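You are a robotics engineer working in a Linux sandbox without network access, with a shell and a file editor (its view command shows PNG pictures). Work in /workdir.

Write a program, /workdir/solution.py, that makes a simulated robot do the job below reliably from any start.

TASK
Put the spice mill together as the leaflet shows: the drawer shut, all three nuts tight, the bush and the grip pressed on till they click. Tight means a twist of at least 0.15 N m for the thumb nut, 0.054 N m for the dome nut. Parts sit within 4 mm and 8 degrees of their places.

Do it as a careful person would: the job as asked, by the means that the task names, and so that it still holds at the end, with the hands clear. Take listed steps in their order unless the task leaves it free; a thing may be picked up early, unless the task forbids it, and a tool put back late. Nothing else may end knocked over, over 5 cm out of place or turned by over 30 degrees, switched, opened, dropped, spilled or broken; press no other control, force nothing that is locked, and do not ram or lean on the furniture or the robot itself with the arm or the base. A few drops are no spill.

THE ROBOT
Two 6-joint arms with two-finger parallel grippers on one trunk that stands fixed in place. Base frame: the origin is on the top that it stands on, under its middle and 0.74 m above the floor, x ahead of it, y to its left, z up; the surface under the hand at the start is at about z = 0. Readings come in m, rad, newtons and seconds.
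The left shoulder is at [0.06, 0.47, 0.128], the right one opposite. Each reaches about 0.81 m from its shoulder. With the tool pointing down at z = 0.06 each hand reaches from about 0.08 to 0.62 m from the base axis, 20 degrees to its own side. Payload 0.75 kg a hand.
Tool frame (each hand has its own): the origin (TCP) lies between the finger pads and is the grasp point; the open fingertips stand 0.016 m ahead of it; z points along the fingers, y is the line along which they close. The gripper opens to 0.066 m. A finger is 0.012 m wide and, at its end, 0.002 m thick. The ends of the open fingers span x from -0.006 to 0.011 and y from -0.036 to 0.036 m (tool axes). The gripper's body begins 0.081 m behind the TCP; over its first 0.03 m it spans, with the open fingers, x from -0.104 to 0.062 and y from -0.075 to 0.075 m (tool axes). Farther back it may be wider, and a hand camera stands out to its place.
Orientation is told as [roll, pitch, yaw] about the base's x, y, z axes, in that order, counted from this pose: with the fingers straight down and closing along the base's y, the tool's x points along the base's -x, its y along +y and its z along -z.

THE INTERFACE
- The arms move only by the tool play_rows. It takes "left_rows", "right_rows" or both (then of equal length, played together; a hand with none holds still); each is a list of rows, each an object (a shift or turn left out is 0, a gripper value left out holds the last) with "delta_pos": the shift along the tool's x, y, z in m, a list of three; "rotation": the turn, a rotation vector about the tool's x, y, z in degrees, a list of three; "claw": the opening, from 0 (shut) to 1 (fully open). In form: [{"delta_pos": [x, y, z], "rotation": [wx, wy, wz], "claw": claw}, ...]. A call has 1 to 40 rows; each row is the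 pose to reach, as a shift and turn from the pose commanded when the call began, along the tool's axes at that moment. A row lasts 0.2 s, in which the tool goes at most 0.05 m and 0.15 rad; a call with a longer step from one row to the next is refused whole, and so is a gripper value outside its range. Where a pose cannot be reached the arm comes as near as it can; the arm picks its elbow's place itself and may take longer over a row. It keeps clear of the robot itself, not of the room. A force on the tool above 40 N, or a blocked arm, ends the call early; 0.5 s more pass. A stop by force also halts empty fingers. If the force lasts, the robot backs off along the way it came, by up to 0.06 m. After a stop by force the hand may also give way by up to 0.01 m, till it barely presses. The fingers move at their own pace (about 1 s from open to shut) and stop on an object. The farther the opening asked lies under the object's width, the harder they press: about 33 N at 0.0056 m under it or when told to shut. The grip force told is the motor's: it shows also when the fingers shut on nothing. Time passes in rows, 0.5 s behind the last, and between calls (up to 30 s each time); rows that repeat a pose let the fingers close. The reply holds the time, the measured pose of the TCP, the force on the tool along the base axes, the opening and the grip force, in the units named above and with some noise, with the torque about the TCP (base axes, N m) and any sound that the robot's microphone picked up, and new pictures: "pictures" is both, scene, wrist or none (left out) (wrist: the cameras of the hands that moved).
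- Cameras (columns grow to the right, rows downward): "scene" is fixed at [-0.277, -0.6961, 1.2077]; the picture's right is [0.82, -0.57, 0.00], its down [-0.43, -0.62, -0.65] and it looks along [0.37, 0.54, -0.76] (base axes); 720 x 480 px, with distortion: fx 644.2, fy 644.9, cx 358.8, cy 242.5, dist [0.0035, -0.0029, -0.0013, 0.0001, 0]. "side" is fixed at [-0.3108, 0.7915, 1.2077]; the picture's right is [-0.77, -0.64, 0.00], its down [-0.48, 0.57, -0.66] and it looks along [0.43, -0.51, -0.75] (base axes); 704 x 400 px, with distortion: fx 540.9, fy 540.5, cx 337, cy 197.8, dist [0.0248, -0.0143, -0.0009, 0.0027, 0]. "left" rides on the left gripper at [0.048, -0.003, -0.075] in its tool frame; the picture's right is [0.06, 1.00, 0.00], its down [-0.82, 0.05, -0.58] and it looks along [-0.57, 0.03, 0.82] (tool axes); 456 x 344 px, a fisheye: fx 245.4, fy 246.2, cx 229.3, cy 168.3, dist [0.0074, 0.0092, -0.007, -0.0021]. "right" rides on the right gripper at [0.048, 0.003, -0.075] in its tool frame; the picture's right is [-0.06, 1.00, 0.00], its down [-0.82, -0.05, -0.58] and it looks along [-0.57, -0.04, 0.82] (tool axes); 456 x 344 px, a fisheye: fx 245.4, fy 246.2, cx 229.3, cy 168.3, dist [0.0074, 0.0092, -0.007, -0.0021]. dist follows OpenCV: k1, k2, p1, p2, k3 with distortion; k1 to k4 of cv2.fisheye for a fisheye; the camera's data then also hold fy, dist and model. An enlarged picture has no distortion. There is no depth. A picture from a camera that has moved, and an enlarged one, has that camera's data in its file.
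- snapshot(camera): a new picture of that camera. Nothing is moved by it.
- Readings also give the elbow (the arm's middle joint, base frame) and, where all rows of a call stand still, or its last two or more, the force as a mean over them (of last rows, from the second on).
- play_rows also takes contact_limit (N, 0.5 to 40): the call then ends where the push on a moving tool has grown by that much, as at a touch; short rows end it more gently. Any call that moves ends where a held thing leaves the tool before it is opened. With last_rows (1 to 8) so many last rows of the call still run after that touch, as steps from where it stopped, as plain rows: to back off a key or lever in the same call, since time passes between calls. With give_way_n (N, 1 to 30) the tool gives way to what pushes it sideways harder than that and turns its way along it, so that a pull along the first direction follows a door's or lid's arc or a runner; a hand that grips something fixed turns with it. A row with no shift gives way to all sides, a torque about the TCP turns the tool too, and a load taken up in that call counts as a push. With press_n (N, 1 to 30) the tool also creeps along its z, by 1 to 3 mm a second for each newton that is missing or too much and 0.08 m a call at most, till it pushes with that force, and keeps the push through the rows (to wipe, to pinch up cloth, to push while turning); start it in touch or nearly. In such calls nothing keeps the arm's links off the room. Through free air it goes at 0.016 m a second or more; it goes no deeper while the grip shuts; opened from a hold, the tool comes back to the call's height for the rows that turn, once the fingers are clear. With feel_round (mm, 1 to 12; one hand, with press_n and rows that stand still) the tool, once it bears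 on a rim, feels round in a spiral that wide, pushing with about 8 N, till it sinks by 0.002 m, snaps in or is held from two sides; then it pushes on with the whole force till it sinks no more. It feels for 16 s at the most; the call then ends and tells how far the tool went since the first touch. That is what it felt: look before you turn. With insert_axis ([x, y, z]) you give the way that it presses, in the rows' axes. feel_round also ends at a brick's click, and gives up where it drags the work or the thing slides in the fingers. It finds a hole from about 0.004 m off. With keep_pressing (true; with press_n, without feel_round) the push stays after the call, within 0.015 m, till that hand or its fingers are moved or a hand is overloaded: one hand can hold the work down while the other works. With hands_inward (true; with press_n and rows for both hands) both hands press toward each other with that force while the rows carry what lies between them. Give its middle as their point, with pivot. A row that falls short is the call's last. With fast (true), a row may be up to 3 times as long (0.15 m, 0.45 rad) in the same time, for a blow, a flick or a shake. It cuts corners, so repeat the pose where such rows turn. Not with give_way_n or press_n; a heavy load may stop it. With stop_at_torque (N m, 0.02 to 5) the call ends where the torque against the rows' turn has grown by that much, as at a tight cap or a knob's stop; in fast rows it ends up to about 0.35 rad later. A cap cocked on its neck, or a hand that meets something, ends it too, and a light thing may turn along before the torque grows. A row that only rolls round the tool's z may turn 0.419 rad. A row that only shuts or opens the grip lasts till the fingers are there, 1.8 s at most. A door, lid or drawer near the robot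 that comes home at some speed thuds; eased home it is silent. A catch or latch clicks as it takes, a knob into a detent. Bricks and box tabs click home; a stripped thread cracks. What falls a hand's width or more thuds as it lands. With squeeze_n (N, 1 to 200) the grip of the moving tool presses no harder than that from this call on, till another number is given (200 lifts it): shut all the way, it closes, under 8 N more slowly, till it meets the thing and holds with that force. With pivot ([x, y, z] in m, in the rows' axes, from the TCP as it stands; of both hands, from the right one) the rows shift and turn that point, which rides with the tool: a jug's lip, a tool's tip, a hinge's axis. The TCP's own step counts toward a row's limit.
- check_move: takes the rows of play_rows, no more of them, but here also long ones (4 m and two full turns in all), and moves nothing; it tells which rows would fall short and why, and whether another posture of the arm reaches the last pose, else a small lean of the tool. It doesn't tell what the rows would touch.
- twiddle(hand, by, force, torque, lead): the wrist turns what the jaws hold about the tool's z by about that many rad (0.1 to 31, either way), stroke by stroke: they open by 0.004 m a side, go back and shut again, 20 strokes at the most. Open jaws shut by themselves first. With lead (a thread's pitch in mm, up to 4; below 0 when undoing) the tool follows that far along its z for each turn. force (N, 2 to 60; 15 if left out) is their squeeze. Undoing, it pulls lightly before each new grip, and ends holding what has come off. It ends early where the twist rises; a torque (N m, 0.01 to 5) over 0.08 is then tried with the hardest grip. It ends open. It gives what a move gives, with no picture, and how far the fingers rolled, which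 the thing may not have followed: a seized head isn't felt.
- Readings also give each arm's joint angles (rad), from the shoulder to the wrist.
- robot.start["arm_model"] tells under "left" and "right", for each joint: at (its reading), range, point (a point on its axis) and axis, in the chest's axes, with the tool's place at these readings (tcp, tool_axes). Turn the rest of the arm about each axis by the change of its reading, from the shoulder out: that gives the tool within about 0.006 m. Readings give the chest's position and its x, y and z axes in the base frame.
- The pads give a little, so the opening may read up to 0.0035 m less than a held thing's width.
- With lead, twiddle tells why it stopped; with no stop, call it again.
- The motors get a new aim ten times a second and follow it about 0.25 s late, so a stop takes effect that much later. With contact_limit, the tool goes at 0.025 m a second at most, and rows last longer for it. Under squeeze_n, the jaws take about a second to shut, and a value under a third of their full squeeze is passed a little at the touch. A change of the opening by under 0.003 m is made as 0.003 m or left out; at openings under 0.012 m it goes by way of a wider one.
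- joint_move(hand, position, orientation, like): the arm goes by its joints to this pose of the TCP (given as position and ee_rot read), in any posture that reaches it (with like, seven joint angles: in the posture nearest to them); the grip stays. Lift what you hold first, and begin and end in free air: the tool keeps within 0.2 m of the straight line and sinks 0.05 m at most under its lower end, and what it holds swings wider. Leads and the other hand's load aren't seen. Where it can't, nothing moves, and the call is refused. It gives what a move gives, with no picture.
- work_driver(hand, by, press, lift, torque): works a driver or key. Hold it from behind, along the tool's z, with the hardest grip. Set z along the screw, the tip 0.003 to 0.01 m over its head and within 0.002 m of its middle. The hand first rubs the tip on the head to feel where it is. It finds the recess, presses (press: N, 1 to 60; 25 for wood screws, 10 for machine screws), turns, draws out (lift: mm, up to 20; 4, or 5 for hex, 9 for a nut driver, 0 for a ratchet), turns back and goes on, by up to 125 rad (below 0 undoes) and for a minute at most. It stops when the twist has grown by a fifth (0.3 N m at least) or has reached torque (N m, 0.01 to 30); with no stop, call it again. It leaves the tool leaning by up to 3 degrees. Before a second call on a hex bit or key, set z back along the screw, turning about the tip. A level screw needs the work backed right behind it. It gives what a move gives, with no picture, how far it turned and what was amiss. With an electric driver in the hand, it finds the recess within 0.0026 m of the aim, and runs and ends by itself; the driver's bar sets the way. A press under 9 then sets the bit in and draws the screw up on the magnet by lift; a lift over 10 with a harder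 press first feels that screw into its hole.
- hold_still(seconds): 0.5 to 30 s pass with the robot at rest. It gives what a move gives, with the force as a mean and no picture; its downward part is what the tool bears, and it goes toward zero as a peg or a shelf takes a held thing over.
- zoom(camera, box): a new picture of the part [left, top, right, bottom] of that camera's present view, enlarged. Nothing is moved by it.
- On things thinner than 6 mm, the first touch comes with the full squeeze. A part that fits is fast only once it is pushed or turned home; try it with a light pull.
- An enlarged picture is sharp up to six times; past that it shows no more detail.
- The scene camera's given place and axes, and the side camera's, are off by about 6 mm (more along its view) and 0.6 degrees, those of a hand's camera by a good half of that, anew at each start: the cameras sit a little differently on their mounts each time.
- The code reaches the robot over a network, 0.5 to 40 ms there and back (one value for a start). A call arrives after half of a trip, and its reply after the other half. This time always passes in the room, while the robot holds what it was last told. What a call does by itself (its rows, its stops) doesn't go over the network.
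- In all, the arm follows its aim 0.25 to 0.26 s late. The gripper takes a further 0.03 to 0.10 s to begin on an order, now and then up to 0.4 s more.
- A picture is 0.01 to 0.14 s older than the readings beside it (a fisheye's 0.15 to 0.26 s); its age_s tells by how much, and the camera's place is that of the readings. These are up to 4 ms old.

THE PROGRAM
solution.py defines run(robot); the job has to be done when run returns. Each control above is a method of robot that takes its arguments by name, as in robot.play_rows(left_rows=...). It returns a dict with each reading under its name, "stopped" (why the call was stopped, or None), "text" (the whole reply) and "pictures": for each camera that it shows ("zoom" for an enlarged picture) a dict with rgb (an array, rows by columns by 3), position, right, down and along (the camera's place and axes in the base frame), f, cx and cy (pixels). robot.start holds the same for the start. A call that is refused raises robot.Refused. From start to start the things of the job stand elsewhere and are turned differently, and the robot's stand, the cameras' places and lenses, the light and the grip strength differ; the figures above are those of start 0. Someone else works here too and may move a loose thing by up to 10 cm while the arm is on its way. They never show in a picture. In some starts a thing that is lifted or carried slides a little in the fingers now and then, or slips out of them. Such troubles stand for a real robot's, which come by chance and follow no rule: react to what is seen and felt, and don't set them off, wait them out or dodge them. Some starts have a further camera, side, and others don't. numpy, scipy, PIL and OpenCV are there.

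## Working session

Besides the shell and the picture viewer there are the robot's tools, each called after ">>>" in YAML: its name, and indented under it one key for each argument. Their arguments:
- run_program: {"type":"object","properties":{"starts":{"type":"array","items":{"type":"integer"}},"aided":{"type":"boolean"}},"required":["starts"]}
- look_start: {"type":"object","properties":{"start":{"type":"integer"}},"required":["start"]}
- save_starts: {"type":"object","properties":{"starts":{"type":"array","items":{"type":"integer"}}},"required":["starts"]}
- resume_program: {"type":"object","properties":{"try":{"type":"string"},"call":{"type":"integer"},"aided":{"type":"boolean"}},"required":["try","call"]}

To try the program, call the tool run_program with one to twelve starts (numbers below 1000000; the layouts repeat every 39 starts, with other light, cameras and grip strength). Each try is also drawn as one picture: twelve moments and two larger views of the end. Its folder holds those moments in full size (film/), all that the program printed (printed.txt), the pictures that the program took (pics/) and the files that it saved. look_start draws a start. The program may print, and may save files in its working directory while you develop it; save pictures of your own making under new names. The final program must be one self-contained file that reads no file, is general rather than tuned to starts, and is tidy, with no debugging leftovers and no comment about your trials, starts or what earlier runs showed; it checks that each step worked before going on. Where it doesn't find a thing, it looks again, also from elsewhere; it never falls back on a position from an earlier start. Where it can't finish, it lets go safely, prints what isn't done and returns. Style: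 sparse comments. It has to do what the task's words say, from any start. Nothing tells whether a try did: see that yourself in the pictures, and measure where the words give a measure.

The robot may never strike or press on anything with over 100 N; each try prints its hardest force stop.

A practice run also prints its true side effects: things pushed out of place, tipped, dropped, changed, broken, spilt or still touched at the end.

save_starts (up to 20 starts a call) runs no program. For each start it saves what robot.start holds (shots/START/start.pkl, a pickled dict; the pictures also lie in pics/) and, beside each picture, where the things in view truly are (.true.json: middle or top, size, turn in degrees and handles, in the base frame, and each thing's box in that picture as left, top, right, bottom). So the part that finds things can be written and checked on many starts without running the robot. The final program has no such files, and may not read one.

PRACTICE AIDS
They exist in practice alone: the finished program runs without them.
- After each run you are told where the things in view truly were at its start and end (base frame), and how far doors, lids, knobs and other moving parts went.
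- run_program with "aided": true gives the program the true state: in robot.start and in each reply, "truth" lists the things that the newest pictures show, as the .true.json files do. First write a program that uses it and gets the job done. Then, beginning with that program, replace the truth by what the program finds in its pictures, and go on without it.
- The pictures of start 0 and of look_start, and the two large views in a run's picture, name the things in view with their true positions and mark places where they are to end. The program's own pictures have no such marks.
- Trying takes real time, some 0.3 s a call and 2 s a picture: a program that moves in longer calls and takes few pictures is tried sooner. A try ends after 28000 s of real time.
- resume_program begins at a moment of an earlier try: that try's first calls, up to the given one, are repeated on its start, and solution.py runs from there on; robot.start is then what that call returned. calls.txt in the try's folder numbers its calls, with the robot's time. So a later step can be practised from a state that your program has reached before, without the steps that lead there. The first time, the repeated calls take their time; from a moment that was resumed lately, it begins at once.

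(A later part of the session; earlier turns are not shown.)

```bash
cd /workdir && cat src/steps.py
```

```text
# ---------------------------------------------------------------- the job

STROKE, THREAD = 2.5, 32
# A nut's height (mm) over its seat, when it meets its thread's tip and once that has entered it.
ON_TIP, ON_CHAMFER, ON_THREAD = 11, 9.6, 7.6
AXIS = PAD * EZ
SWEEP = [Block(45, None, (185, 280)), Block(122, None, (275, 350)), Block(60, None, (350, 450))]
SHUT = shift(-0.05, 0, 0.012)
PIN = (0.0803, 0, 0.008)
AWAY = -math.pi / 2


def upright(z, y=0.0):
    return [shift(0, y * MM, z * MM) @ t for t in turns(24)]


def lifted(T, mm):
    return shift(z=mm * MM) @ T


def at(T, p):
    return pose(T[:3, :3], p)


class Job(Hands):
    def fitted(self, kind):
        return next(p for p in self.parts if p.kind is kind and p.fitted)

    @property
    def tip(self):
        return apply(self.fitted(SPINDLE).T, (0, 0, LENGTH))

    @property
    def clicks(self):
        return self.heard('snap') - self.heard('pop')

    def bring(self, kind, seat):
        for _ in range(16):
            for _ in range(2):
                if self.lost_near is not None or not self.loose(kind):
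                    self.find()
            if not self.loose(kind):
                raise Unfinished('the %s was not found' % kind.name)
            part, way, final = self.plan(min(self.loose(kind), key=lambda p: norm(p.middle - 5 * seat.poses[0][:3, 3])), seat)
            if not self.take(way.arm, part, way.grasp, way.start):
                continue
            if final:
                self.hover(way.arm, seat, way.goal)
                return way.arm, way.goal
            self.lay(way.arm, way.goal, 10)
        raise Trouble('no way to take the %s to its place' % kind.name)

    def leave(self, arm, goal, height=0.06):
        part = arm.held
        part.fitted = True
        self.release(arm, height)
        part.T = goal

    def over_spindle(self, arm, goal, play, depth, mm):
        self.sight_spindle(arm, self.fitted(SPINDLE), play)
        self.enter(arm, at(goal, self.tip), depth, mm, 2.0)

    def drawer(self):
        """Slides the drawer more than half in, its nose dipping to the floor of the slot."""
        arm, goal = self.bring(DRAWER, Seat([shift(-0.033) @ SHUT], 61, -EX))
        for y, z, dip in ((0, 1.3, 1.2), (0, 1.3, 2.5), (2, 1.3, 1.5), (-2, 1.3, 1.5), (0, 3, 1.5)):
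            lane = shift(0, y * MM, z * MM) @ goal @ pose(ry(dip * DEG))
            outside = shift(-0.061, 0, 0.002) @ lane
            self.poise(arm, outside, 0.7, 0.7, (0.086, 0, 0))
            self.feed(arm, shift(-0.061) @ lane, EZ, 0, 2)
            if self.feed(arm, lane, -EX, push=6) < 0.004:
                return self.leave(arm, at(goal, [self.place(arm.held)[0, 3], *goal[1:3, 3]]))
            arm.go(arm.line(outside @ arm.grasp), speed=0.4, rest=2)
            self.check_hold(arm)
        arm.go(arm.line(shift(-0.005, 0, 0.02) @ arm.T), speed=0.4)
        raise Trouble('the drawer does not go in')

    def shut_drawer(self):
        drawer = self.fitted(DRAWER)
        blocks, stations = self.obstacles([drawer]), [lifted(T, mm) for T in (drawer.T, SHUT) for mm in (0, 55)]
        ways = [(self.cost(arm, [T @ grasp.T for T in stations], 0.032, blocks) + grasp.cost, arm, grasp)
                for arm in self.arms for grasp in DRAWER.grasps]
        cost, arm, grasp = min(ways, key=first)
        if cost == math.inf:
            raise Trouble('no way to shut the drawer')
        self.park(self.other(arm))
        self.travel(arm, arm.solve(lifted(drawer.T, 55) @ grasp.T), claw=OPEN)
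        drawer.T = shift(self.sight_drawer(arm)) @ SHUT
        if not self.pinch(arm, drawer, grasp):
            raise Trouble('the fingers missed the knob')
        self.feed(arm, SHUT, -EX, -0.004, 12 + 6 * min(self.failures, 3), 0.012)
        self.leave(arm, shift(self.place(drawer)[0, 3] - SHUT[0, 3]) @ SHUT, 0.07)
        arm.claw(OPEN)
        drawer.T = shift(self.sight_drawer(arm)) @ SHUT
        if drawer.T[0, 3] < SHUT[0, 3] - 0.002:
            raise Trouble('the drawer is not shut')

    def sight_drawer(self, arm):
        """How far the drawer is from shut."""
        drawer = self.fitted(DRAWER)
        view, others = arm.zoom(apply(drawer.T, [(-0.028, -0.03, 0), (0, 0.03, 0.04)]), 0.01), self.bodies(arm, HEART, drawer)
        front, C = [DRAWER.shape[0], DRAWER.shape[3]], inv(arm.camera)
        guesses = [C @ shift(x * MM) @ drawer.T for x in (-6, -3, 0, 3)]
        T, _, score = max((fit(view, front, T, others, (3, 1, 0.5), (0.5, 0.5, 1), np.eye(3)) for T in guesses), key=lambda f: f[2])
        if score < 0.1:
            raise Trouble('the drawer is not to be seen')
        say('  drawer', score, six(offset(drawer.T, arm.camera @ T)), ((arm.camera @ T)[0, 3] - SHUT[0, 3]) * 1000)
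        return (arm.camera @ T)[0, 3] - SHUT[0, 3]

    def spindle(self):
        arm, goal = self.bring(SPINDLE, Seat(upright(56), 40))
        goal = self.sight_frame(arm, HEART) @ goal
        arm.go(arm.line(lifted(goal, 45) @ arm.grasp), speed=0.5)
        self.enter(arm, lifted(goal, 17), 8)
        self.home(arm, goal, 5, 6)
        self.leave(arm, goal)
        self.check_spindle(arm)

    def check_spindle(self, arm):
        """Makes sure that the spindle stands in the mill; one that has fallen over on it counts as loose again."""
        spindle, pivot, shots = self.fitted(SPINDLE), np.array([0, 0, 0.085]), []
        for _ in self.outlooks(arm, pivot + 0.05 * EZ, ((0, 38, 0.24), (35, 35, 0.24), (-35, 35, 0.24), (0, 55, 0.3))):
            if self.sight_spindle(arm, spindle, 12)[1] > 0.2:
                return
            shots.append((arm.zoom([pivot + 0.03 * EZ], 0.11), inv(arm.camera), self.bodies(arm, HEART, spindle)))
        shown = lambda T: sum(coarse(view, SPINDLE.shape, C @ T, others, 12)[1] for view, C, others in shots)
        leans = [rz(a * DEG) @ ry(b * DEG) for a in range(0, 360, 10) for b in range(30, 80, 10)]
        fallen = max((pose(R, pivot) @ shift(z=-0.027) for R in leans), key=shown)
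        say('  fallen?', len(shots), shown(spindle.T), shown(fallen), tilt(fallen))
        if len(shots) > 1 and shown(fallen) > 1.2 * shown(spindle.T):
            spindle.T, spindle.fitted = fallen, False
            raise Trouble('the spindle has fallen over')

    def ring(self):
        arm, goal = self.bring(RING, Seat(upright(88), 105))
        goal = self.sight_frame(arm, HEART) @ goal
        self.over_spindle(arm, goal, 20, 12, 2)
        self.enter(arm, lifted(goal, 6.5), 4)
        self.home(arm, goal, 2)
        self.leave(arm, goal, 0.12)

    def hopper(self):
        arm, goal = self.bring(HOPPER, Seat(upright(94.5), 99))
        goal = self.sight_frame(arm, HEART) @ goal
        self.over_spindle(arm, goal, 20, 12, 3)
        self.enter(arm, lifted(goal, 12.3), 6)
        self.home(arm, goal, 2)
        self.leave(arm, goal)

    def bridge(self):
        arm, goal = self.bring(BRIDGE, Seat([shift(z=0.1323) @ pose(rz(a * DEG)) for a in (90, -90)], 61))
        goal = self.sight_frame(arm, (0, 0, 0.12)) @ goal
        self.over_spindle(arm, goal, 20, 12, 1)
        self.enter(arm, lifted(goal, 19.1), 7, 0.4, np.array([1, 1, 0.4]))
        self.home(arm, goal, 2)
        self.fitted(SPINDLE).T = shift(z=0.056)
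        self.leave(arm, goal, 0.075)

    def start_nut(self, arm, goal):
        """Sets the held nut on its thread with the wrist wound back, and gives it a first turn."""
        nut = arm.held
        for k, aside in enumerate(SEARCH):
            if k:
                arm.nudge(0.015 * EZ, speed=0.4)
                self.check_hold(arm)
            yaw = bearing(self.place(nut)[:3, 0])
            for share in np.linspace(1, 0, 9):
                T = pose(rz(yaw + (arm.wound + STROKE) * share), goal[:3, 3] + aside)
                q = arm.solve(lifted(T, ON_TIP + 11) @ arm.grasp)
                if q is not None and q[2] > BEND + 0.25 and SIGN[arm.side] * q[5] < arm.wound + 0.5:
                    break
            if q is None or not arm.go([q], speed=0.8) or not self.poise(arm, lifted(T, ON_TIP + 3), 0.4, 0.7):
                break
            depth = self.feed(arm, T, EZ, 0, 3, 0.004)
            for radius in (1.5, 2.5):
                if depth > ON_THREAD * MM:
                    self.rub(arm, radius, 0)
                    depth = self.feed(arm, T, EZ, 0, 3, 0.003)
            if depth < (ON_CHAMFER + 0.2 * k) * MM:
                arm.roll(STROKE - arm.wound, squeeze_n=10, stop_at_torque=0.1)
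                say('  caught', self.depth(arm, goal, EZ) * 1000)
                arm.relax()
                nut.T, nut.fitted = goal, True
                self.nut, arm.held, arm.carrying = (arm, nut), None, None
                return
        raise Trouble('the %s does not catch its thread' % nut.kind.name)

    def over_nut(self, arm, seat, height):
        """The tool's pose with the fingertips so high (mm) over a nut's seat, as upright as the arm's reach allows."""
        for lean in np.arange(20) * DEG:
            T = pose(attitude(arm.heading(seat), lean), seat + (height + 10 * lean) * MM * EZ) @ shift(*-AXIS)
            q = arm.solve(T)
            if q is not None and q[2] > BEND + 0.32:
                return T
        raise Trouble('the nut is out of reach')

    def screw(self, squeeze, twist, idle=0.0):
        """Runs the newest nut down and tightens it, while its bolt turns along by idle. An early stop counts only if it lasts."""
        arm, nut = self.nut
        seat, wide, stops = nut.T[:3, 3], nut.kind.width + 0.008, 0
        centre, floor = seat, 4
        on_nut = lambda: nut.kind.width - 0.0035 < arm.opening < nut.kind.width + 0.0002
        for _ in range(20):
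            T = self.over_nut(arm, centre, floor + max(0, 4.5 - 0.18 * nut.turned))
            if norm(arm.error(T, AXIS)[0]) > 0.02:
                self.travel(arm, arm.solve(self.over_nut(arm, centre, 40)), claw=wide)
                arm.go(arm.line(T), speed=0.4)
            arm.roll(-STROKE - arm.wound, claw=wide)
            if norm(arm.error(T, AXIS)[0] / [1.5, 1.5, 2]) > MM:
                arm.settle(T @ pose(rz(arm.wound)), AXIS, np.array([1, 1, 1.8]), 1.5, 0.008 * EZ)
            start = arm.wound
            going = arm.roll(STROKE - start, 2.8 if nut.turned < 20 else 1.4, claw=0, squeeze_n=10, stop_at_torque=0.08)
            if arm.opening < nut.kind.width / 3 and nut.turned < 10 and 'left the tool' not in (arm.stopped or ''):
                self.nut = None
                self.lose(nut, HEART)
                raise Trouble('the %s has come off' % nut.kind.name)
            if not on_nut():
                centre, floor = seat, np.clip(floor + np.sign(arm.opening - nut.kind.width), 2, 7)
                continue
            nut.turned += arm.wound - start
            if going:
                centre, stops = seat + np.clip(apply(arm.T, AXIS) - seat, -0.003, 0.003) * [1, 1, 0], 0
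                continue
            arm.roll(-arm.wound, claw=wide)
            arm.settle(T, AXIS, np.array([1.2, 1.2, 1.8]), 2, 0.008 * EZ)
            going = arm.roll(1.0, 0.35, claw=0, squeeze_n=squeeze, stop_at_torque=twist)
            nut.turned += arm.wound
            if not going and 'torque' in arm.stopped and on_nut():
                stops += 1
                say('  tight after', nut.turned / 2 / math.pi, arm.stopped)
                if nut.turned > THREAD + idle or stops == 3:
                    return
        raise Trouble('the %s does not get tight' % nut.kind.name)

    def let_go(self):
        arm, nut = self.nut
        arm.relax()
        arm.claw(nut.kind.width + 0.008)
        self.rise(arm, 0.06)
        self.nut = None

    def thumb_nut(self):
        if not self.nut:
            y = min(POSTS, key=lambda y: sum(p.T[1, 3] * y > 0 for p in self.parts if p.kind is THUMB_NUT and p.fitted))
            arm, goal = self.bring(THUMB_NUT, Seat(upright(140.4, y), 12))
            self.start_nut(arm, self.sight_frame(arm, goal[:3, 3]) @ goal)
        self.screw(30, 0.25)
        self.let_go()

    def bush(self):
        arm, goal = self.bring(BUSH, Seat(upright(135), 59))
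        goal = self.sight_frame(arm, (0, 0, 0.12)) @ goal
        self.over_spindle(arm, goal, 8, 26, 0.4)
        self.enter(arm, lifted(goal, 7.2), 4)
        self.home(arm, goal, 0.5)
        self.fitted(SPINDLE).T = shift(z=0.056)
        self.leave(arm, goal)

    def press_bush(self):
        if self.clicks < 1:
            self.press(self.fitted(BUSH), 0.016, 1, 50)
        if self.clicks < 1:
            raise Trouble('the bush does not click')

    def on_spindle(self, arm, goal):
        """Centres the goal on the spindle as the camera sees it, and notes how the square is turned."""
        spindle = self.fitted(SPINDLE)
        spindle.T = shift(z=0.056)
        view = self.sight_spindle(arm, spindle, 3)[0]
        self.square = self.square + flats(view, inv(arm.camera) @ shift(*apply(spindle.T, (0, 0, 0.127))))
        return at(goal, [*self.tip[:2], goal[2, 3]])

    def washer(self, kind, z):
        arm, goal = self.bring(kind, Seat(upright(z), 194 - z))
        goal = self.on_spindle(arm, goal)
        self.enter(arm, lifted(goal, 193 - z), 16, 0.4, 2.0)
        self.home(arm, goal, 0)
        self.leave(arm, goal)

    def spacer(self):
        self.washer(SPACER, 151)

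    def collar(self):
        self.washer(COLLAR, 162)

    def crank(self):
        arm, goal = self.bring(CRANK, Seat([pose(rz(self.square.argmax() * DEG), (0, 0, 0.171)) @ t for t in turns(4)], 23))
        goal = self.on_spindle(arm, goal)
        goal = goal @ pose(rz(wrap(self.square.argmax() * DEG - bearing(goal[:3, 0]), math.pi / 2)))
        self.enter(arm, lifted(goal, 22), 15, 0.4, 1.0, 10)
        self.home(arm, goal, 0)
        self.leave(arm, at(pose(rz(bearing(self.place(arm.held)[:3, 0]))), goal[:3, 3]))

    def bar_crank(self, helper):
        """Puts the helper's shut fingers in the crank's way; tells the bearing at which the crank comes to rest."""
        crank, blocks, stops = bearing(self.fitted(CRANK).T[:3, 0]), self.blocks(helper) + SWEEP, []
        for swing, skew, lean in itertools.product(range(-75, 76, 15), (0, -25, 25), (60, 70, 80)):
            a = helper.heading(HEART) + math.pi + swing * DEG
            if abs(wrap(a - crank)) > 30 * DEG:
                T = pinch(rz(a) @ [80, 0, 0] + [0, 0, 172], attitude(a + math.pi + skew * DEG, lean * DEG), 10)
                stops.append((self.cost(helper, [T, T @ shift(z=-0.04)], 0, blocks) + abs(skew) / 25, a, T))
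        cost, a, T = min(stops, key=first)
        if cost == math.inf:
            raise Trouble('no way to hold the crank')
        self.travel(helper, helper.solve(T @ shift(z=-0.04)), claw=0)
        helper.go(helper.line(T), speed=0.5)
        helper.settle(T, PAD, 2, 3)
        return a + 10 * DEG

    def wind(self, arm, angle):
        """Turns the spindle clockwise by the dome nut."""
        while angle > 2 * DEG:
            arm.roll(-STROKE - arm.wound, claw=DOME_NUT.width + 0.008)
            start = arm.wound
            arm.roll(min(angle, 2 * STROKE), 1.0, claw=0, squeeze_n=10, rest=1)
            angle -= arm.wound - start

    def sight_crank(self, arm):
        """Finds where the crank points, first near where it did and then all round."""
        crank = self.fitted(CRANK)
        for span in (12, 180, 12):
            near = span < 180
            view = arm.zoom(apply(crank.T, crank.kind.points), 0.01) if near else arm.zoom([crank.T[:3, 3]], 0.1)
            C, others, ahead = inv(arm.camera), self.bodies(arm, HEART, crank), bearing(crank.T[:3, 0])
            guesses = [pose(rz(ahead + a * DEG) @ ry(2 * DEG), (0, 0, 0.171)) for a in range(-span, span + 1, 3)]
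            guesses.sort(key=lambda T: -coarse(view, CRANK.shape, C @ T, others, 10 if near else 6)[1])
            T, _, score = max((fit(view, CRANK.shape, C @ T, others, (1.5, 1.5, 1), (1, 2, 5), T[:3, :3], 4) for T in guesses[:3]),
                              key=lambda f: f[2])
            say('  pin', score, six(offset(crank.T, arm.camera @ T)), math.degrees(bearing((arm.camera @ T)[:3, 0])))
            if score > 0.15:
                crank.T = arm.camera @ T
                if near:
                    return True
        return False

    def find_crank(self):
        for arm in sorted(self.arms, key=lambda arm: norm(arm.T[:2, 3])):
            self.park(self.other(arm))
            for _ in self.outlooks(arm, self.fitted(CRANK).T[:3, 3], ((0, 35, 0.24), (25, 45, 0.26), (-25, 45, 0.26))):
                if self.sight_crank(arm):
                    return
        raise Trouble('the crank is not to be seen')

    def dome_nut(self):
        if self.nut:
            self.find_crank()
            arm = self.nut[0]
        else:
            arm, goal = self.bring(DOME_NUT, Seat(upright(183), 10))
            goal = self.on_spindle(arm, goal)
        helper, crank = self.other(arm), self.fitted(CRANK)
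        rest = self.bar_crank(helper)
        if not self.nut:
            self.start_nut(arm, goal)
        self.screw(12, 0.1, (bearing(crank.T[:3, 0]) - rest) % (2 * math.pi))
        crank.T = at(pose(rz(rest)), crank.T[:3, 3])
        helper.go(helper.line(helper.T @ shift(z=-0.04)), speed=0.5)
        self.park(helper)
        self.wind(arm, (rest - AWAY) % (2 * math.pi))
        crank.T = at(pose(rz(AWAY)), crank.T[:3, 3])
        self.let_go()

    def grip(self):
        self.find_crank()
        crank = self.fitted(CRANK)
        arm, goal = self.bring(GRIP, Seat([shift(*apply(crank.T, PIN)) @ t for t in turns(24)], 17))
        self.sight_crank(arm)
        if norm(apply(crank.T, PIN) - goal[:3, 3]) > 0.03:
            raise Trouble('the crank has turned')
        goal = at(goal, apply(crank.T, PIN))
        self.enter(arm, lifted(goal, 16), 8, 0.4, 1.5)
        self.home(arm, lifted(goal, 1), 0)
        self.leave(arm, self.place(arm.held))

    def press_grip(self):
        """Pressing the grip can lever the bush out of its click; the collar passes a push on to it."""
        for kind, opening, play, most in ((GRIP, 0, 5, min(35 + 5 * self.failures, 50)), (COLLAR, 0.032, 1, 50)):
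            if self.clicks < 2:
                self.press(self.fitted(kind), opening, play, most)
        if self.clicks < 2:
            raise Trouble('the grip does not click')

    def aim_crank(self):
        """Sets the crank as the leaflet shows it, by shutting the fingers gently round the grip where that should be."""
        grip, crank = self.fitted(GRIP), self.fitted(CRANK)
        for _ in range(24):
            now = bearing(grip.T[:3, 3])
            a = now + np.clip(wrap(AWAY - now), -10 * DEG, 10 * DEG)
            goal, blocks = pose(rz(a - now)) @ grip.T, self.obstacles([grip])
            tools = [pinch(goal[:3, 3] / MM + 24 * EZ, attitude(a + math.pi + swing * DEG, lean * DEG), 5)
                     for swing in (0, -20, 20, 180) for lean in range(0, 41, 5)]
            ways = [(self.cost(arm, [T, lifted(T, 45)], OPEN, blocks) + 3 * T[2, 2], arm, T) for arm in self.arms for T in tools]
            cost, arm, T = min(ways, key=first)
            if cost == math.inf:
                raise Trouble('no way to turn the crank')
            self.park(self.other(arm))
            self.travel(arm, arm.solve(lifted(T, 45)), claw=OPEN)
            self.sight_fitted(arm, grip, 10)
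            crank.T = pose(rz(bearing(grip.T[:3, 3]) - bearing(crank.T[:3, 0]))) @ crank.T
            say('  aim', math.degrees(bearing(grip.T[:3, 3])))
            if abs(wrap(AWAY - bearing(grip.T[:3, 3]))) < 1.5 * DEG:
                return
            if abs(wrap(a - bearing(grip.T[:3, 3]))) < 11 * DEG:
                arm.go(arm.line(T), speed=0.5)
                arm.settle(T, PAD, 1, 2)
                arm.claw(0, squeeze_n=5)
                arm.claw(OPEN)
                self.rise(arm, 0.05)
                grip.T = goal
        raise Trouble('the crank does not stay as the leaflet shows it')

    def withdraw(self):
        for arm in self.arms:
            self.park(arm)

    STEPS = ['settle_in', 'survey', 'drawer', 'shut_drawer', 'spindle', 'ring', 'hopper', 'bridge', 'thumb_nut', 'thumb_nut',
             'bush', 'press_bush', 'spacer', 'collar', 'crank', 'dome_nut', 'grip', 'press_grip', 'aim_crank', 'withdraw']

    def attempt(self, step):
        for self.failures in range(8):
            try:
                return step()
            except Unfinished:
                raise
            except Exception as trouble:
                say('TROUBLE', trouble if isinstance(trouble, Trouble) else traceback.format_exc()[-900:])
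                reason = trouble
            if self.tried is not None:
                self.shunned, self.tried = self.shunned + [self.tried] * (1 + self.failures), None
            self.free_hands()
        raise Unfinished(reason)
```

```bash
cd /workdir && awk '/== 14/,/== 19/' runs/045_start153/trace.txt | cut -c1-220 | head -150
```

```text
801 == 14 crank t 1133.30
801   plan crank 0.2s right final 0.70 [ -85.71 -180.65] [0. 0.] lean [10, 10]
805   sight crank 0.31 0.31 [-0.39 -0.66  0.36] 0.09
809   settle True 2 [-0.74  2.32  0.09] -> [ 1.27 -0.37 -1.49  0.4  -0.14 -0.03]
811   settle True 1 [ 0.23 -2.92 -1.85] -> [ 0.47 -0.16 -0.57  0.17 -0.28 -0.22]
816   hold? 0.29 0.35 [-0.64 -0.19  1.19 -0.04 -0.46 -0.15]
816   hold open 22.90 [ 1.68 -0.32 -0.93  0.36 -1.02  0.85]
818   tip 0.21 [ -0.35   0.25 193.  ] 0 [0.0]
818   enter [ -0.35   0.25 193.  ]
820   settle True 0 [-0.12 -0.19  0.26] -> [-0.12 -0.19  0.26  0.26 -0.07 -0.12]
824   feed 4 left -1.31 [  0.48   0.12 -16.31  -0.08  -0.09  -0.25] F [3.1 4.1 1.2]
825   feed 1 left 0.42 [ 0.43  0.36  0.42 -0.17 -0.25 -0.24] F [1.3 3.9 1.4]
830   TRUE mill crank [ -0.  39. 180.] 90.00 8 [0.161, 0.199] 
830        mine [ -0.57  39.78 183.59]
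830 == 15 dome_nut t 1170.30
830   plan dome nut 1.5s right final 0.00 [ 111.82 -164.65] [0. 0.] lean [0, 0]
834   sight dome nut 0.33 0.39 [-0.41  0.19  0.02] 0.00
837   settle True 1 [ 0.09  1.62 -1.48] -> [ 0.64  0.01  1.23  0.28 -0.32 -0.25]
849   settle True 11 [ 0.86 -0.1  -2.68] -> [-1.22  0.4   0.53  0.18 -0.42 -0.41]
854   hold? 0.26 0.33 [ 0.35  0.02 -1.04  0.08 -1.   -0.  ]
854   hold open 20.80 [-0.04  0.06  1.12 -0.23 -2.22  0.  ]
856   tip 0.36 [  0.78  -0.5  193.  ] 0 [0.0]
862   settle True 3 [ 0.62 -1.3  -2.21] -> [-0.82  1.21 -0.83  0.22  0.2   0.06]
867   settle True 2 [0.6  1.01 0.67] -> [-0.06  0.01  0.2   0.29 -0.12 -0.18]
868   feed 1 left 11.94 [-0.94 -0.42 11.94  0.18  0.02  0.16] F [ 0.  -0.6  9.2]
870   feed 1 left 11.94 [-1.03 -0.73 11.94  0.06  0.13  0.06] F [ 0.1 -1.3 11.4]
874   feed 3 left 6.13 [-1.6  -0.26  6.13 -0.37  0.86  0.11] F [ 0.  -1.4 15.3]
875   roll True 2.49 M 0.03 F [-1.2 -0.3  3.2] tip [ -1.21  -1.47 183.72] 20.80
875   caught 0.60
879   settle True 2 [2.77 0.92 9.13] -> [ 0.6   0.58  1.03 -0.04  1.09 -0.92]
880   roll True 2.49 M 0.05 F [-0.9 -0.8  0.7] tip [ -0.17  -1.   189.54] 20.50
884   settle True 3 [-1.33  0.31  1.76] -> [-0.62 -0.24 -0.97 -0.2   0.89 -0.63]
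885   roll True 2.50 M -0.02 F [ 0.  -0.5  2.1] tip [ -0.19  -0.82 190.31] 20.50
887   roll True 2.48 M -0.02 F [ 1.  -0.1 -0.5] tip [ -0.93  -1.24 188.01] 20.50
889   roll True 2.49 M 0.02 F [1.3 0.6 2.9] tip [ -0.54  -1.49 187.59] 20.50
891   roll True 2.49 M 0.02 F [-0.6 -0.3  1.2] tip [ -0.32  -1.37 187.79] 20.50
893   roll True 2.49 M 0.01 F [-1.1 -2.1  0.8] tip [ -0.45  -0.99 187.17] 20.50
895   roll True 2.48 M 0.01 F [ 0.3 -0.6  0. ] tip [ -0.44  -1.27 187.18] 20.50
897   roll True 2.49 M 0.04 F [-0.2 -1.5  0.2] tip [ -0.34  -1.62 187.07] 20.50
899 STOP play_rows stopped in row 9 (right hand): the torque grew by the amount asked; the commanded pose is now the measured one
900   roll False -1.36 M -0.03 F [-0.5 -0.9 -3.2] tip [ -1.29  -0.68 187.37] 21.30
903   settle True 2 [ 1.15 -0.72 -0.47] -> [-0.54  0.03 -0.32  0.09  0.6  -0.29]
904 STOP play_rows stopped in row 14 (right hand): the torque grew by the amount asked; the commanded pose is now the measured one
905   roll False 0.56 M -0.01 F [-0.1 -1.1 -2.8] tip [ -0.33  -1.66 186.88] 20.50
905   tight after 6.61 stopped in row 14 (right hand): the torque grew by the amount asked; the commanded pose is now the measured one
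909   roll True 1.69 M 0.02 F [0.3 1.4 0.9] tip [ -0.23  -1.46 186.99] 20.50
914   TRUE dome nut [ -0.  -2. 193.] 33.00 1 [0.183, 0.203] 
914 == 16 grip t 1355.80
918   pin 0.35 [ 1.09  1.15  1.01 -0.6   2.91 -2.12] -92.13
918   plan grip 1.4s right final 0.95 [ 29.65 -99.72] [ -2.1  -81.39] lean [35, 50]
921   sight grip 0.39 0.40 [-3.   -1.    3.27] 84.58
921   plan grip 1.7s right final 0.97 [  26.64 -100.73] [ -2.1  -81.39] lean [35, 50]
924   sight grip 0.39 0.40 [-0.24  0.12  0.16] 84.58
929   settle True 3 [ 0.73  1.87 -0.25] -> [ 0.06 -1.17  0.15  0.26 -0.29 -0.46]
935   settle True 5 [-0.27 -1.31 -2.46] -> [-0.98  0.25 -0.08  0.31 -0.42 -0.62]
940   hold? 0.31 0.37 [ 0.12  0.03 -0.44 -0.09 -0.77 -0.11]
940   hold open 26.50 [ 1.13  0.13  0.15 -0.01 -0.25 -0.  ]
942   pin 0.31 [-1.17  0.05 -1.24  0.73 -0.36 -0.96] -93.09
942   enter [ -3.46 -80.07 191.27]
953   settle True 9 [ 0.51 -1.36 -0.27] -> [ 0.12  0.04  1.02  0.33 -0.35  0.09]
955   feed 2 left -0.66 [-0.62  0.58 -8.66  0.25 -0.05 -0.11] F [-0.2  0.3  1.4]
956   feed 1 left -0.04 [-0.47  0.62 -0.04  0.14 -0.18 -0.34] F [1.  1.2 2. ]
961   TRUE crank grip [ -3. -83. 194.] 112.00 3 [0.176, 0.212] 
961        mine [ -3.69 -80.81 192.93]
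961 == 17 press_grip t 1410.60
965   top [ 0.89 -1.83  0.48]
971   settle True 4 [ 1.05  0.39 -0.39] -> [-0.56  0.75 -0.44 -0.04  0.23  0.03]
973   press 10 [-0.4 -0.2  4.3] [ 2.22 -1.66 -2.43]
974   press 15 [-0.1  0.8  8.8] [ 2.18 -2.94 -4.25]
975   press 20 [ 0.9 -0.4 11.7] [ 2.26 -3.73 -5.9 ]
976     heard: snap, pop
976   press 25 [-0.5 -1.4 16. ] [ 2.45 -5.52 -7.91]
976   press 30 [-0.5 -1.4 16. ] [ 2.45 -5.52 -7.91]
977     heard: snap
980   TRUE crank grip [ -2. -83. 191.] 113.00 5 [0.172, 0.209] 
980 == 18 aim_crank t 1430.00
984   top [ 0.74 -1.52  0.56]
984   aim -91.45
984 == 19 withdraw t 1434.30
```

```bash
cd /workdir && for d in runs/045_start* runs/042_start*; do echo "$d: $(grep -E 'TRUE (mill crank|dome nut|crank grip)' $d/trace.txt | sed -E 's/^[0-9]+ +TRUE //; s/\[0\.[0-9]+, 0\.[0-9]+\]//' | tr -s ' ' | tr '\n' '|')"; done; sed -n 1,60p runs/045_start153/printed.txt | cut -c1-200 | tail -30
```

```text
runs/045_start117: mill crank [ 17. 36. 180.] 64.00 8 |dome nut [ -1. 0. 193.] -164.00 0 |crank grip [ 8. -81. 195.] -31.00 3 |crank grip [ 7. -79. 194.] -32.00 2 |
runs/045_start118: mill crank [ 21. 35. 180.] 59.00 9 |dome nut [ -0. 1. 193.] -93.00 0 |crank grip [ 14. -79. 195.] -45.00 2 |crank grip [ 14. -78. 194.] -46.00 2 |
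runs/045_start121: mill crank [ 22. 33. 180.] 57.00 8 |dome nut [ 1. -1. 193.] -19.00 1 |crank grip [ 28. -77. 194.] -100.00 3 |crank grip [ 28. -77. 193.] -101.00 3 |
runs/045_start124: mill crank [ 40. 6. 180.] 12.00 9 |dome nut [ 1. -1. 193.] -149.00 1 |crank grip [-242. -81. 13.] 107.00 85 [-0.006, 0.032] |crank grip [ -6. -81. 195.] 99.00 3 |crank grip [ -5. -81. 193.] 99.00 3 |
runs/045_start126: mill crank [ 36. 18. 180.] 28.00 8 |dome nut [ 1. 0. 193.] -166.00 0 |crank grip [ 22. -78. 195.] -31.00 3 |crank grip [ 20. -77. 194.] -33.00 2 |
runs/045_start127: mill crank [ 25. -33. 180.] -55.00 9 |dome nut [-213. -97. 10.] 118.00 0 |dome nut [ 2. 0. 193.] 166.00 1 |crank grip [-187. -132. 13.] -109.00 85 [-0.006, 0.032] |crank grip [ -1. -82. 195.] -72.00 3 |crank grip [ -8. -80. 194.] -74.00 2 |
runs/045_start131: mill crank [ 33. 23. 179.] 36.00 8 |dome nut [-165. -112. 10.] -28.00 0 |dome nut [ 1. -1. 193.] -74.00 1 |crank grip [ 5. -82. 194.] -89.00 3 |crank grip [ 7. -82. 192.] -89.00 4 |
runs/045_start151: mill crank [-35. 21. 180.] 150.00 8 |dome nut [ -0. 1. 193.] -135.00 0 |crank grip [ -3. -79. 195.] -18.00 2 |crank grip [ -4. -80. 193.] -17.00 3 |
runs/045_start152: mill crank [ -89. -211. 12.] -1.00 0 |mill crank [ 24. -33. 180.] -54.00 8 |dome nut [-118. -178. 10.] -163.00 0 |dome nut [ 1. -0. 193.] -132.00 0 |crank grip [-17. -79. 194.] -50.00 3 |crank grip [-20. -78. 194.] -52.00 3 |
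runs/045_start153: mill crank [ -0. 39. 180.] 90.00 8 |dome nut [ -0. -2. 193.] 33.00 1 |crank grip [ -3. -83. 194.] 112.00 3 |crank grip [ -2. -83. 191.] 113.00 5 |
runs/045_start162: mill crank [ 21. 35. 180.] 57.00 9 |dome nut [ -1. 1. 193.] -128.00 0 |crank grip [ 18. -77. 195.] -148.00 2 |crank grip [ 17. -77. 194.] -149.00 3 |
runs/045_start183: mill crank [ 39. 11. 180.] 17.00 8 |dome nut [ 1. -1. 193.] -104.00 1 |crank grip [ 5. -82. 195.] -54.00 3 |crank grip [ 3. -81. 192.] -55.00 4 |
runs/042_start119: mill crank [ 21. -35. 180.] -59.00 9 |dome nut [-165. -155. 10.] -154.00 0 |dome nut [ -0. -1. 193.] -98.00 0 |crank grip [-14. 176. 13.] -27.00 85 [-0.006, 0.032] |crank grip [ -1. -82. 194.] 16.00 4 |crank grip [ -3. -82. 194.] 17.00 4 |crank grip [ -6. -82. 193.] 15.00 3 |
runs/042_start120: mill crank [ 33. -22. 180.] -33.00 8 |dome nut [ -0. 0. 193.] -50.00 0 |crank grip [ -3. -81. 195.] -144.00 3 |crank grip [ -4. -80. 194.] -145.00 3 |
runs/042_start122: mill crank [-163. -138. 12.] -135.00 0 |mill crank [ 30. -28. 180.] -43.00 9 |dome nut [-165. -110. 10.] 174.00 0 |dome nut [ -0. -1. 193.] 176.00 0 |crank grip [ 22. -79. 195.] -144.00 3 |crank grip [ 20. -79. 193.] -144.00 3 |
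runs/042_start123: mill crank [ 37. 18. 180.] 28.00 9 |
runs/042_start125: mill crank [ 6. -40. 179.] -81.00 8 |dome nut [-151. -102. 10.] 35.00 0 |dome nut [ -0. -1. 193.] -52.00 0 |crank grip [ -1. -82. 194.] -86.00 3 |crank grip [ -6. -81. 194.] -89.00 3 |
runs/042_start128: mill crank [-243. -146. 12.] -45.00 0 |mill crank [-34. -20. 180.] -150.00 8 |dome nut [ 1. 0. 193.] 128.00 0 |crank grip [ 4. -80. 195.] -147.00 3 |crank grip [ 2. -80. 194.] -148.00 2 |
runs/042_start129: mill crank [ 22. 35. 180.] 58.00 9 |dome nut [ 1. 0. 193.] 40.00 0 |crank grip [ 60. -189. 13.] -18.00 85 [-0.006, 0.032] |crank grip [ -0. -80. 195.] -32.00 2 |crank grip [ -3. -80. 194.] -33.00 3 |
runs/042_start130: mill crank [ 21. 33. 180.] 58.00 8 |dome nut [ -0. -1. 193.] 50.00 1 |crank grip [ 20. -80. 194.] -151.00 3 |crank grip [ 17. -81. 192.] -154.00 4 |
runs/042_start136: mill crank [-156. 168. 12.] 90.00 0 |mill crank [ -1. 39. 180.] 90.00 8 |dome nut [ -0. -2. 193.] -173.00 1 |crank grip [ 8. -82. 194.] 129.00 3 |crank grip [ 7. -82. 193.] 129.00 3 |
runs/042_start137: mill crank [-151. -153. 12.] -180.00 0 |mill crank [ 26. -32. 180.] -50.00 8 |dome nut [-214. -155. 10.] 108.00 0 |dome nut [ -1. -2. 193.] 156.00 1 |crank grip [ -8. -83. 194.] -131.00 3 |crank grip [-11. -82. 192.] -133.00 4 |
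runs/042_start139: mill crank [ 38. 14. 180.] 20.00 8 |dome nut [ 1. 1. 193.] 66.00 1 |crank grip [ 7. -79. 195.] 127.00 2 |crank grip [ 6. -79. 194.] 129.00 2 |
runs/042_start144: 
```

```bash
cd /workdir && cat src/arm.py
```

```text
# ---------------------------------------------------------------- arms

SHOULDER = {'left': np.array([0.06, 0.47, 0.128]), 'right': np.array([0.06, -0.47, 0.128])}
SIGN = {'left': -1, 'right': 1}
UPPER, FORE, WRIST, BEND = math.hypot(0.06, 0.3), 0.3, 0.1997, math.atan2(0.06, 0.3)
LOW = np.array([-2.9, -1.6, BEND + 0.1, -2.0, 0.15, -2.9])
HIGH = np.array([2.9, 1.15, 3.0, 2.0, 2.14, 2.9])
MOUNT = {'left': pose(rot(np.radians([-28.09, -26.46, 83.63])), [0.0479, -0.00295, -0.07475]),
         'right': pose(rot(np.radians([-26.87, -28.54, 90.21])), [0.0479, 0.0028, -0.0757])}
OPEN = 0.066
PAD = np.array([0.0023, 0.0, 0.016])


def links(side, q):
    """The tool's pose, the elbow, the wrist and the joints' axes."""
    s = SIGN[side]
    A = rz(s * q[0])
    elbow = SHOULDER[side] + A @ ry(q[1]) @ [0.06, 0, 0.3]
    B = A @ ry(q[1] + q[2])
    wrist = elbow + B[:, 2] * FORE
    C = B @ rz(s * q[3])
    R = C @ ry(q[4]) @ rz(s * q[5])
    axes = np.array([s * EZ, A[:, 1], A[:, 1], s * B[:, 2], C[:, 1], s * R[:, 2]])
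    return pose(R, wrist + R[:, 2] * WRIST), elbow, wrist, axes


def fk(side, q):
    return links(side, q)[0]


def jacobian(side, q, point):
    _, elbow, wrist, axes = links(side, q)
    on = np.array([SHOULDER[side], SHOULDER[side], elbow, wrist, wrist, wrist])
    return np.vstack([np.cross(axes, point - on).T, axes.T])


def ik(side, T, bounded=True):
    s = SIGN[side]
    w = T[:3, 3] - T[:3, 2] * WRIST - SHOULDER[side]
    h, r, d = bearing(w), math.hypot(w[0], w[1]), norm(w)
    if d > UPPER + FORE - 1e-4 or r < 0.06:
        return None
    q1 = math.atan2(r, w[2]) - math.acos((UPPER**2 + d * d - FORE**2) / (2 * UPPER * d)) - BEND
    q2 = math.pi - math.acos((UPPER**2 + FORE**2 - d * d) / (2 * UPPER * FORE)) + BEND
    M = (rz(h) @ ry(q1 + q2)).T @ T[:3, :3]
    q = np.array([s * h, q1, q2, s * bearing(M[:, 2]), math.acos(np.clip(M[2, 2], -1, 1)), s * math.atan2(M[2, 1], -M[2, 0])])
    return None if bounded and (np.any(q < LOW) or np.any(q > HIGH)) else q


def weight(side, q):
    """The torque of the arm's own weight on each joint."""
    T, elbow, wrist, axes = links(side, q)
    lumps = [(0.3 * SHOULDER[side] + 0.7 * elbow, 0.79), (0.4 * elbow + 0.6 * wrist, 0.73), (apply(T, [-0.008, 0, -0.1]), 0.72)]
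    on = [SHOULDER[side], SHOULDER[side], elbow, wrist, wrist, wrist]
    borne = [0, 0, 1, 2, 2, 2]
    return np.array([9.81 * sum(m * ((p - o)[0] * a[1] - (p - o)[1] * a[0]) for p, m in lumps[k:]) for o, a, k in zip(on, axes, borne)])


SAG = np.array([0, 2.8, 2.1, 0, 6.6, 0]) * 0.001
DRAG = np.array([2.2, 5.8, 8, 3, 2.7, 4]) * 0.001
DRAG_BY_LOAD = np.array([0, 1.0, 0, 0, 0, 0]) * 0.001
STIFFNESS = np.array([70, 320, 280, 75, 130, 10])
HOP = np.array([0, 0, 0.012])
CARRIER = (27.8, -52), (26.4, -47.5), (22.7, -44.5), (-26.7, -52), (-21.7, -40), (16.3, -40), (-21.7, -85), (24.3, -85)


def fingers(opening):
    """The two blades and their two carriers, as the camera sees them."""
    y = opening * 500 + 0.6
    blades = [Hull([(x, s * (y + t), 16) for x in (-2.9, 7.5) for t in (0, 1)]
                   + [(x, s * (y + t), -40) for x in (-20.2, 20.3) for t in (4.45, 21)]) for s in (1, -1)]
    return blades + [Hull([(x, s * (y + t), z) for x, z in CARRIER for t in (5.5, 22)]) for s in (1, -1)]


def root(H, mm, deg):
    return np.linalg.cholesky(np.linalg.inv(np.linalg.inv(H) + np.linalg.inv(info(mm, deg)))).T


class Arm:
    """Joint vectors are true angles, the readings plus self.zero; poses are in the room's frame."""

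    def __init__(self, robot, side):
        self.robot, self.side = robot, side
        self.base, self.zero, self.mount = np.eye(4), np.zeros(6), MOUNT[side]
        self.sent = self.wide = self.held = self.grasp = self.planned = self.carrying = None
        self.mounts, self.sights, self.sounds = [], [], collections.Counter()
        self.take(robot.start)

    @property
    def q(self):
        return self.read + self.zero

    @property
    def aim(self):
        return self.sent + self.zero

    @property
    def T(self):
        return self.at(self.q)

    @property
    def camera(self):
        return self.T @ self.mount

    @property
    def wound(self):
        return SIGN[self.side] * self.q[5]

    def at(self, q):
        return self.base @ fk(self.side, q)

    def solve(self, T):
        return ik(self.side, inv(self.base) @ T)

    def approach(self, T, slack=0.1):
        """The posture for a pose close by, cut back to the joints' limits if it passes them by no more than slack."""
        q = ik(self.side, inv(self.base) @ T, False)
        if q is None:
            return None
        q = self.q + wrap(q - self.q)
        return np.clip(q, LOW, HIGH) if np.all(q > LOW - slack) and np.all(q < HIGH + slack) else None

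    def heading(self, p):
        return bearing(np.asarray(p)[:2] - apply(self.base, SHOULDER[self.side])[:2])

    def take(self, reply):
        s = self.side
        q = np.delete(np.array(reply[s + '_joint angles'], float), 2)
        R = Rotation.from_euler('xyz', reply[s + '_ee_rot']).as_matrix() @ DOWN
        T = fk(s, q)
        w = np.array([1e4] * 3 + [1e3] * 3)
        e = np.r_[reply[s + '_position'] - T[:3, 3], rotvec(R @ T[:3, :3].T)] * w
        J = jacobian(s, q, T[:3, 3]) * w[:, None]
        self.read = q + np.linalg.solve(J.T @ J + np.eye(6) / 0.0015**2, J.T @ e)
        self.opening = reply[s + '_opening']
        self.force, self.torque = np.array(reply[s + '_contact_force']), np.array(reply[s + '_torque'])
        self.stopped = reply['stopped'] or ('out of reach' if 'out of reach' in reply['text'] else None)
        heard = ' '.join(line for line in reply['text'].splitlines() if line.startswith('heard'))
        self.sounds.update(snap=heard.count('snap'), pop=heard.count('pop'))

    def lead(self, q, way):
        """How far the aim has to lie from q for joints that arrive there moving this way."""
        load = weight(self.side, q)
        return -SAG * load + way * (DRAG + DRAG_BY_LOAD * np.abs(load))

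    def hold(self):
        """Aims at the present posture, so that the aim is known again."""
        self.sent = self.read + self.lead(self.q, 0)
        T = fk(self.side, self.sent)
        angles = Rotation.from_matrix(T[:3, :3] @ DOWN.T).as_euler('xyz')
        try:
            self.take(self.robot.joint_move(hand=self.side, position=T[:3, 3].tolist(), orientation=angles.tolist(),
                                            like=np.insert(self.sent, 2, 0).tolist()))
        except self.robot.Refused:
            self.sent = self.read

    def send(self, aims, speed=1.0, claw=None, rest=0, **options):
        """Plays the way through these joint aims; tells whether it got to the end."""
        path, last = [], self.sent
        for aim in aims:
            aim = aim - self.zero
            probes = [fk(self.side, last + (aim - last) * t) for t in np.linspace(0, 1, 7)]
            steps = [offset(a, b) for a, b in zip(probes, probes[1:])]
            n = max(1, math.ceil(6 * max(max(norm(d[:3]) / 0.046, norm(d[3:]) / 0.14) for d in steps) / speed))
            path += [last + (aim - last) * (i + 1) / n for i in range(n)]
            last = aim
        path += [last] * rest
        while path:
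            back = inv(fk(self.side, self.sent))
            rows = [back @ fk(self.side, q) for q in path[:40]]
            rows = [{'delta_pos': D[:3, 3].tolist(), 'rotation': np.degrees(rotvec(D[:3, :3])).tolist()} for D in rows]
            if claw is not None:
                self.carrying = None
                rows[0]['claw'] = float(np.clip(claw / OPEN, 0, 1))
            self.take(self.robot.play_rows(**{self.side + '_rows': rows}, **options))
            why, self.sent, path = self.stopped, path[:40][-1], path[40:]
            if why:
                self.hold()
            if self.carrying and ('left the tool' in (why or '') or self.opening < 0.3 * self.carrying):
                self.carrying = None
                raise Trouble('the %s slipped out of the fingers' % self.held.kind.name)
            if why:
                self.stopped = why
                return False
        return True

    def go(self, path, **options):
        """Moves through these postures, allowing for sag and friction."""
        last, aims = self.q, [self.aim]
        for q in path:
            way = np.sign(q - last) * (np.abs(q - last) > 1e-4)
            aims.append(np.where(way == 0, aims[-1], q + self.lead(q, way)))
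            last = q
        return self.send(aims[1:], **options)

    def relax(self):
        """Takes back the push on whatever the tool touches."""
        q = self.q
        self.send([np.clip(self.aim, q + self.lead(q, -0.7), q + self.lead(q, 0.7))], speed=0.3)

    def error(self, T, point):
        """What a point of the tool lacks in place and attitude, along the room's axes."""
        now = self.T
        return apply(T, point) - apply(now, point), rotvec(T[:3, :3] @ now[:3, :3].T)

    def sway(self, moves, point, **options):
        """Takes the aim through these shifts and turns about a point of the tool, each counted from where it is now."""
        C = self.base @ fk(self.side, self.sent)
        pivot = apply(C, point)
        aims = [self.approach(shift(*pivot + step) @ pose(rot(turn)) @ shift(*-pivot) @ C) for step, turn in moves]
        return aims[-1] is not None and self.send([q + self.zero for q in aims if q is not None], **options)

    def nudge(self, step, turn=(0, 0, 0), point=PAD, via=(), **options):
        return self.sway([(step + d, turn) for d in (*via, 0)], point, **options)

    def push(self, force, point=PAD):
        """Bears with this force on what a point of the tool touches."""
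        q = self.q
        torque = jacobian(self.side, q, apply(fk(self.side, q), point))[:3].T @ (force @ self.base[:3, :3])
        return self.send([q + self.lead(q, 0) + torque / STIFFNESS], speed=0.25, rest=1)

    def settle(self, T, point=PAD, mm=0.5, deg=1.0, hop=HOP):
        """Closes in on T. Each correction comes with a hop, so that the joints' friction always acts the same way."""
        for k in range(16):
            step, turn = self.error(T, point)
            slack = 1 + 0.1 * k
            square = norm(turn / deg) < slack * DEG
            if square and norm(step / mm) < slack * MM:
                return True
            if norm(self.force) > 17 or not self.nudge(step * [0.7, 0.7, 0.6], turn * (0 if square else 0.7), point, [hop]):
                self.relax()
                break
        return norm(self.error(T, point)[0]) < 0.003

    def line(self, T, slack=0.1):
        """The postures along a straight way to T."""
        d = offset(self.T, T)
        n = max(1, math.ceil(max(norm(d[:3]) / 0.02, norm(d[3:]) / 0.14)))
        path = [self.approach(moved(self.T, d * (i + 1) / n), slack) for i in range(n)]
        if any(q is None for q in path):
            raise Trouble('a pose is out of reach')
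        return path

    def claw(self, opening, **options):
        self.send([self.aim], claw=opening, **options)

    def roll(self, angle, speed=2.8, **options):
        """Turns the wrist clockwise, after the fingers have done what the options ask."""
        return self.send([self.aim, self.aim + np.eye(6)[5] * SIGN[self.side] * angle], speed, **options)

    def wait(self, seconds=0.5):
        self.take(self.robot.hold_still(seconds=seconds))

    def hand(self):
        return fingers(self.opening), inv(self.mount)

    def snapshot(self):
        self.wait()
        self.wide = View(self.robot.snapshot(camera=self.side)['pictures'][self.side])
        return self.wide

    def zoom(self, points, margin=0.0):
        """An enlarged picture that holds these points of the room."""
        self.wait()
        P = apply(inv(self.camera), points)
        px = self.wide.pixels(P)
        lo, hi = px.min(0), px.max(0)
        size = np.array([self.wide.w, self.wide.h]) - 1
        scale = self.wide.f[0] / norm(P.mean(0))
        half = np.clip((hi - lo) / 2 + margin * scale, max(0.045 * scale, 28), None)
        half = np.minimum(np.maximum(half, 0.7 * half.max()), size / 2)
        mid = np.clip((lo + hi) / 2, half, size - half)
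        box = np.r_[mid - half, mid + half].round().astype(int).tolist()
        return View(self.robot.zoom(camera=self.side, box=box)['pictures']['zoom'])

    def gaze(self, target, azimuth, slant, distance, roll=0.0):
        """The tool pose whose camera sees the target in the upper half of its picture."""
        R = attitude(azimuth, slant - 22 * DEG, roll)
        eye = np.asarray(target) - distance * R @ ry(-22 * DEG) @ EZ
        return pose(R, eye - R @ self.mount[:3, 3])

    def see_fingers(self, view):
        """Measures how the camera sits on the hand from the outline of the open fingers."""
        shape, nominal = fingers(self.opening), inv(MOUNT[self.side])
        blades, carriers, fits = shape[:2], shape[2:], []
        for dz in np.arange(-12, 13, 4) * MM:
            T0 = shift(z=-dz) @ nominal
            T = pose(T0[:3, :3], coarse(view, blades, T0, [(carriers, T0)], 35, 2)[0][:3, 3])
            fits.append(refine(view, blades, T, (nominal, info(6, 0.4)), [(carriers, T)], (6, 3, 2), only=True))
        self.mounts.append(max(fits, key=lambda fit: fit[2]))
        best = sorted(self.mounts, key=lambda fit: -fit[2])[:3]
        self.mount = moved(MOUNT[self.side], np.median([offset(MOUNT[self.side], inv(T)) for T, _, _ in best], 0))
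        self.finger_fit = inv(self.mount), root(best[0][1], 0.3, 0.2)

    def calibrate(self, nominal):
        """Fits base, joint zeros and camera mount to the sights of the mill."""
        S = shift(*SHOULDER[self.side])
        spread = np.r_[np.array([20, 20, 3]) * MM, np.array([0.3, 0.3, 3, 0.2, 0.2, 3, 2, 5]) * DEG, [5 * MM] * 3, [0.4 * DEG] * 3]

        def adopt(x):
            self.base, self.zero = nominal @ moved(S, x[:6]) @ inv(S), np.r_[0, x[6:11]]
            self.mount = moved(MOUNT[self.side], x[11:])

        def misfit(x):
            adopt(x)
            rows = [A @ offset(T, inv(self.at(read + self.zero) @ self.mount)) for read, T, A in self.sights]
            return np.concatenate([*rows, self.finger_fit[1] @ offset(self.finger_fit[0], inv(self.mount)), x / spread])

        x = np.zeros(17)
        for k in range(7):
            r = misfit(x)
            J = np.stack([misfit(x + 1e-6 * e) - r for e in np.eye(17)], 1) / 1e-6
            w = np.r_[1 / np.sqrt(1 + r[:-17]**2 / (4 if k > 1 else 1e4)), np.ones(17)]
            x = x - np.linalg.solve((J.T * w) @ J, J.T @ (w * r))
        adopt(x)
```

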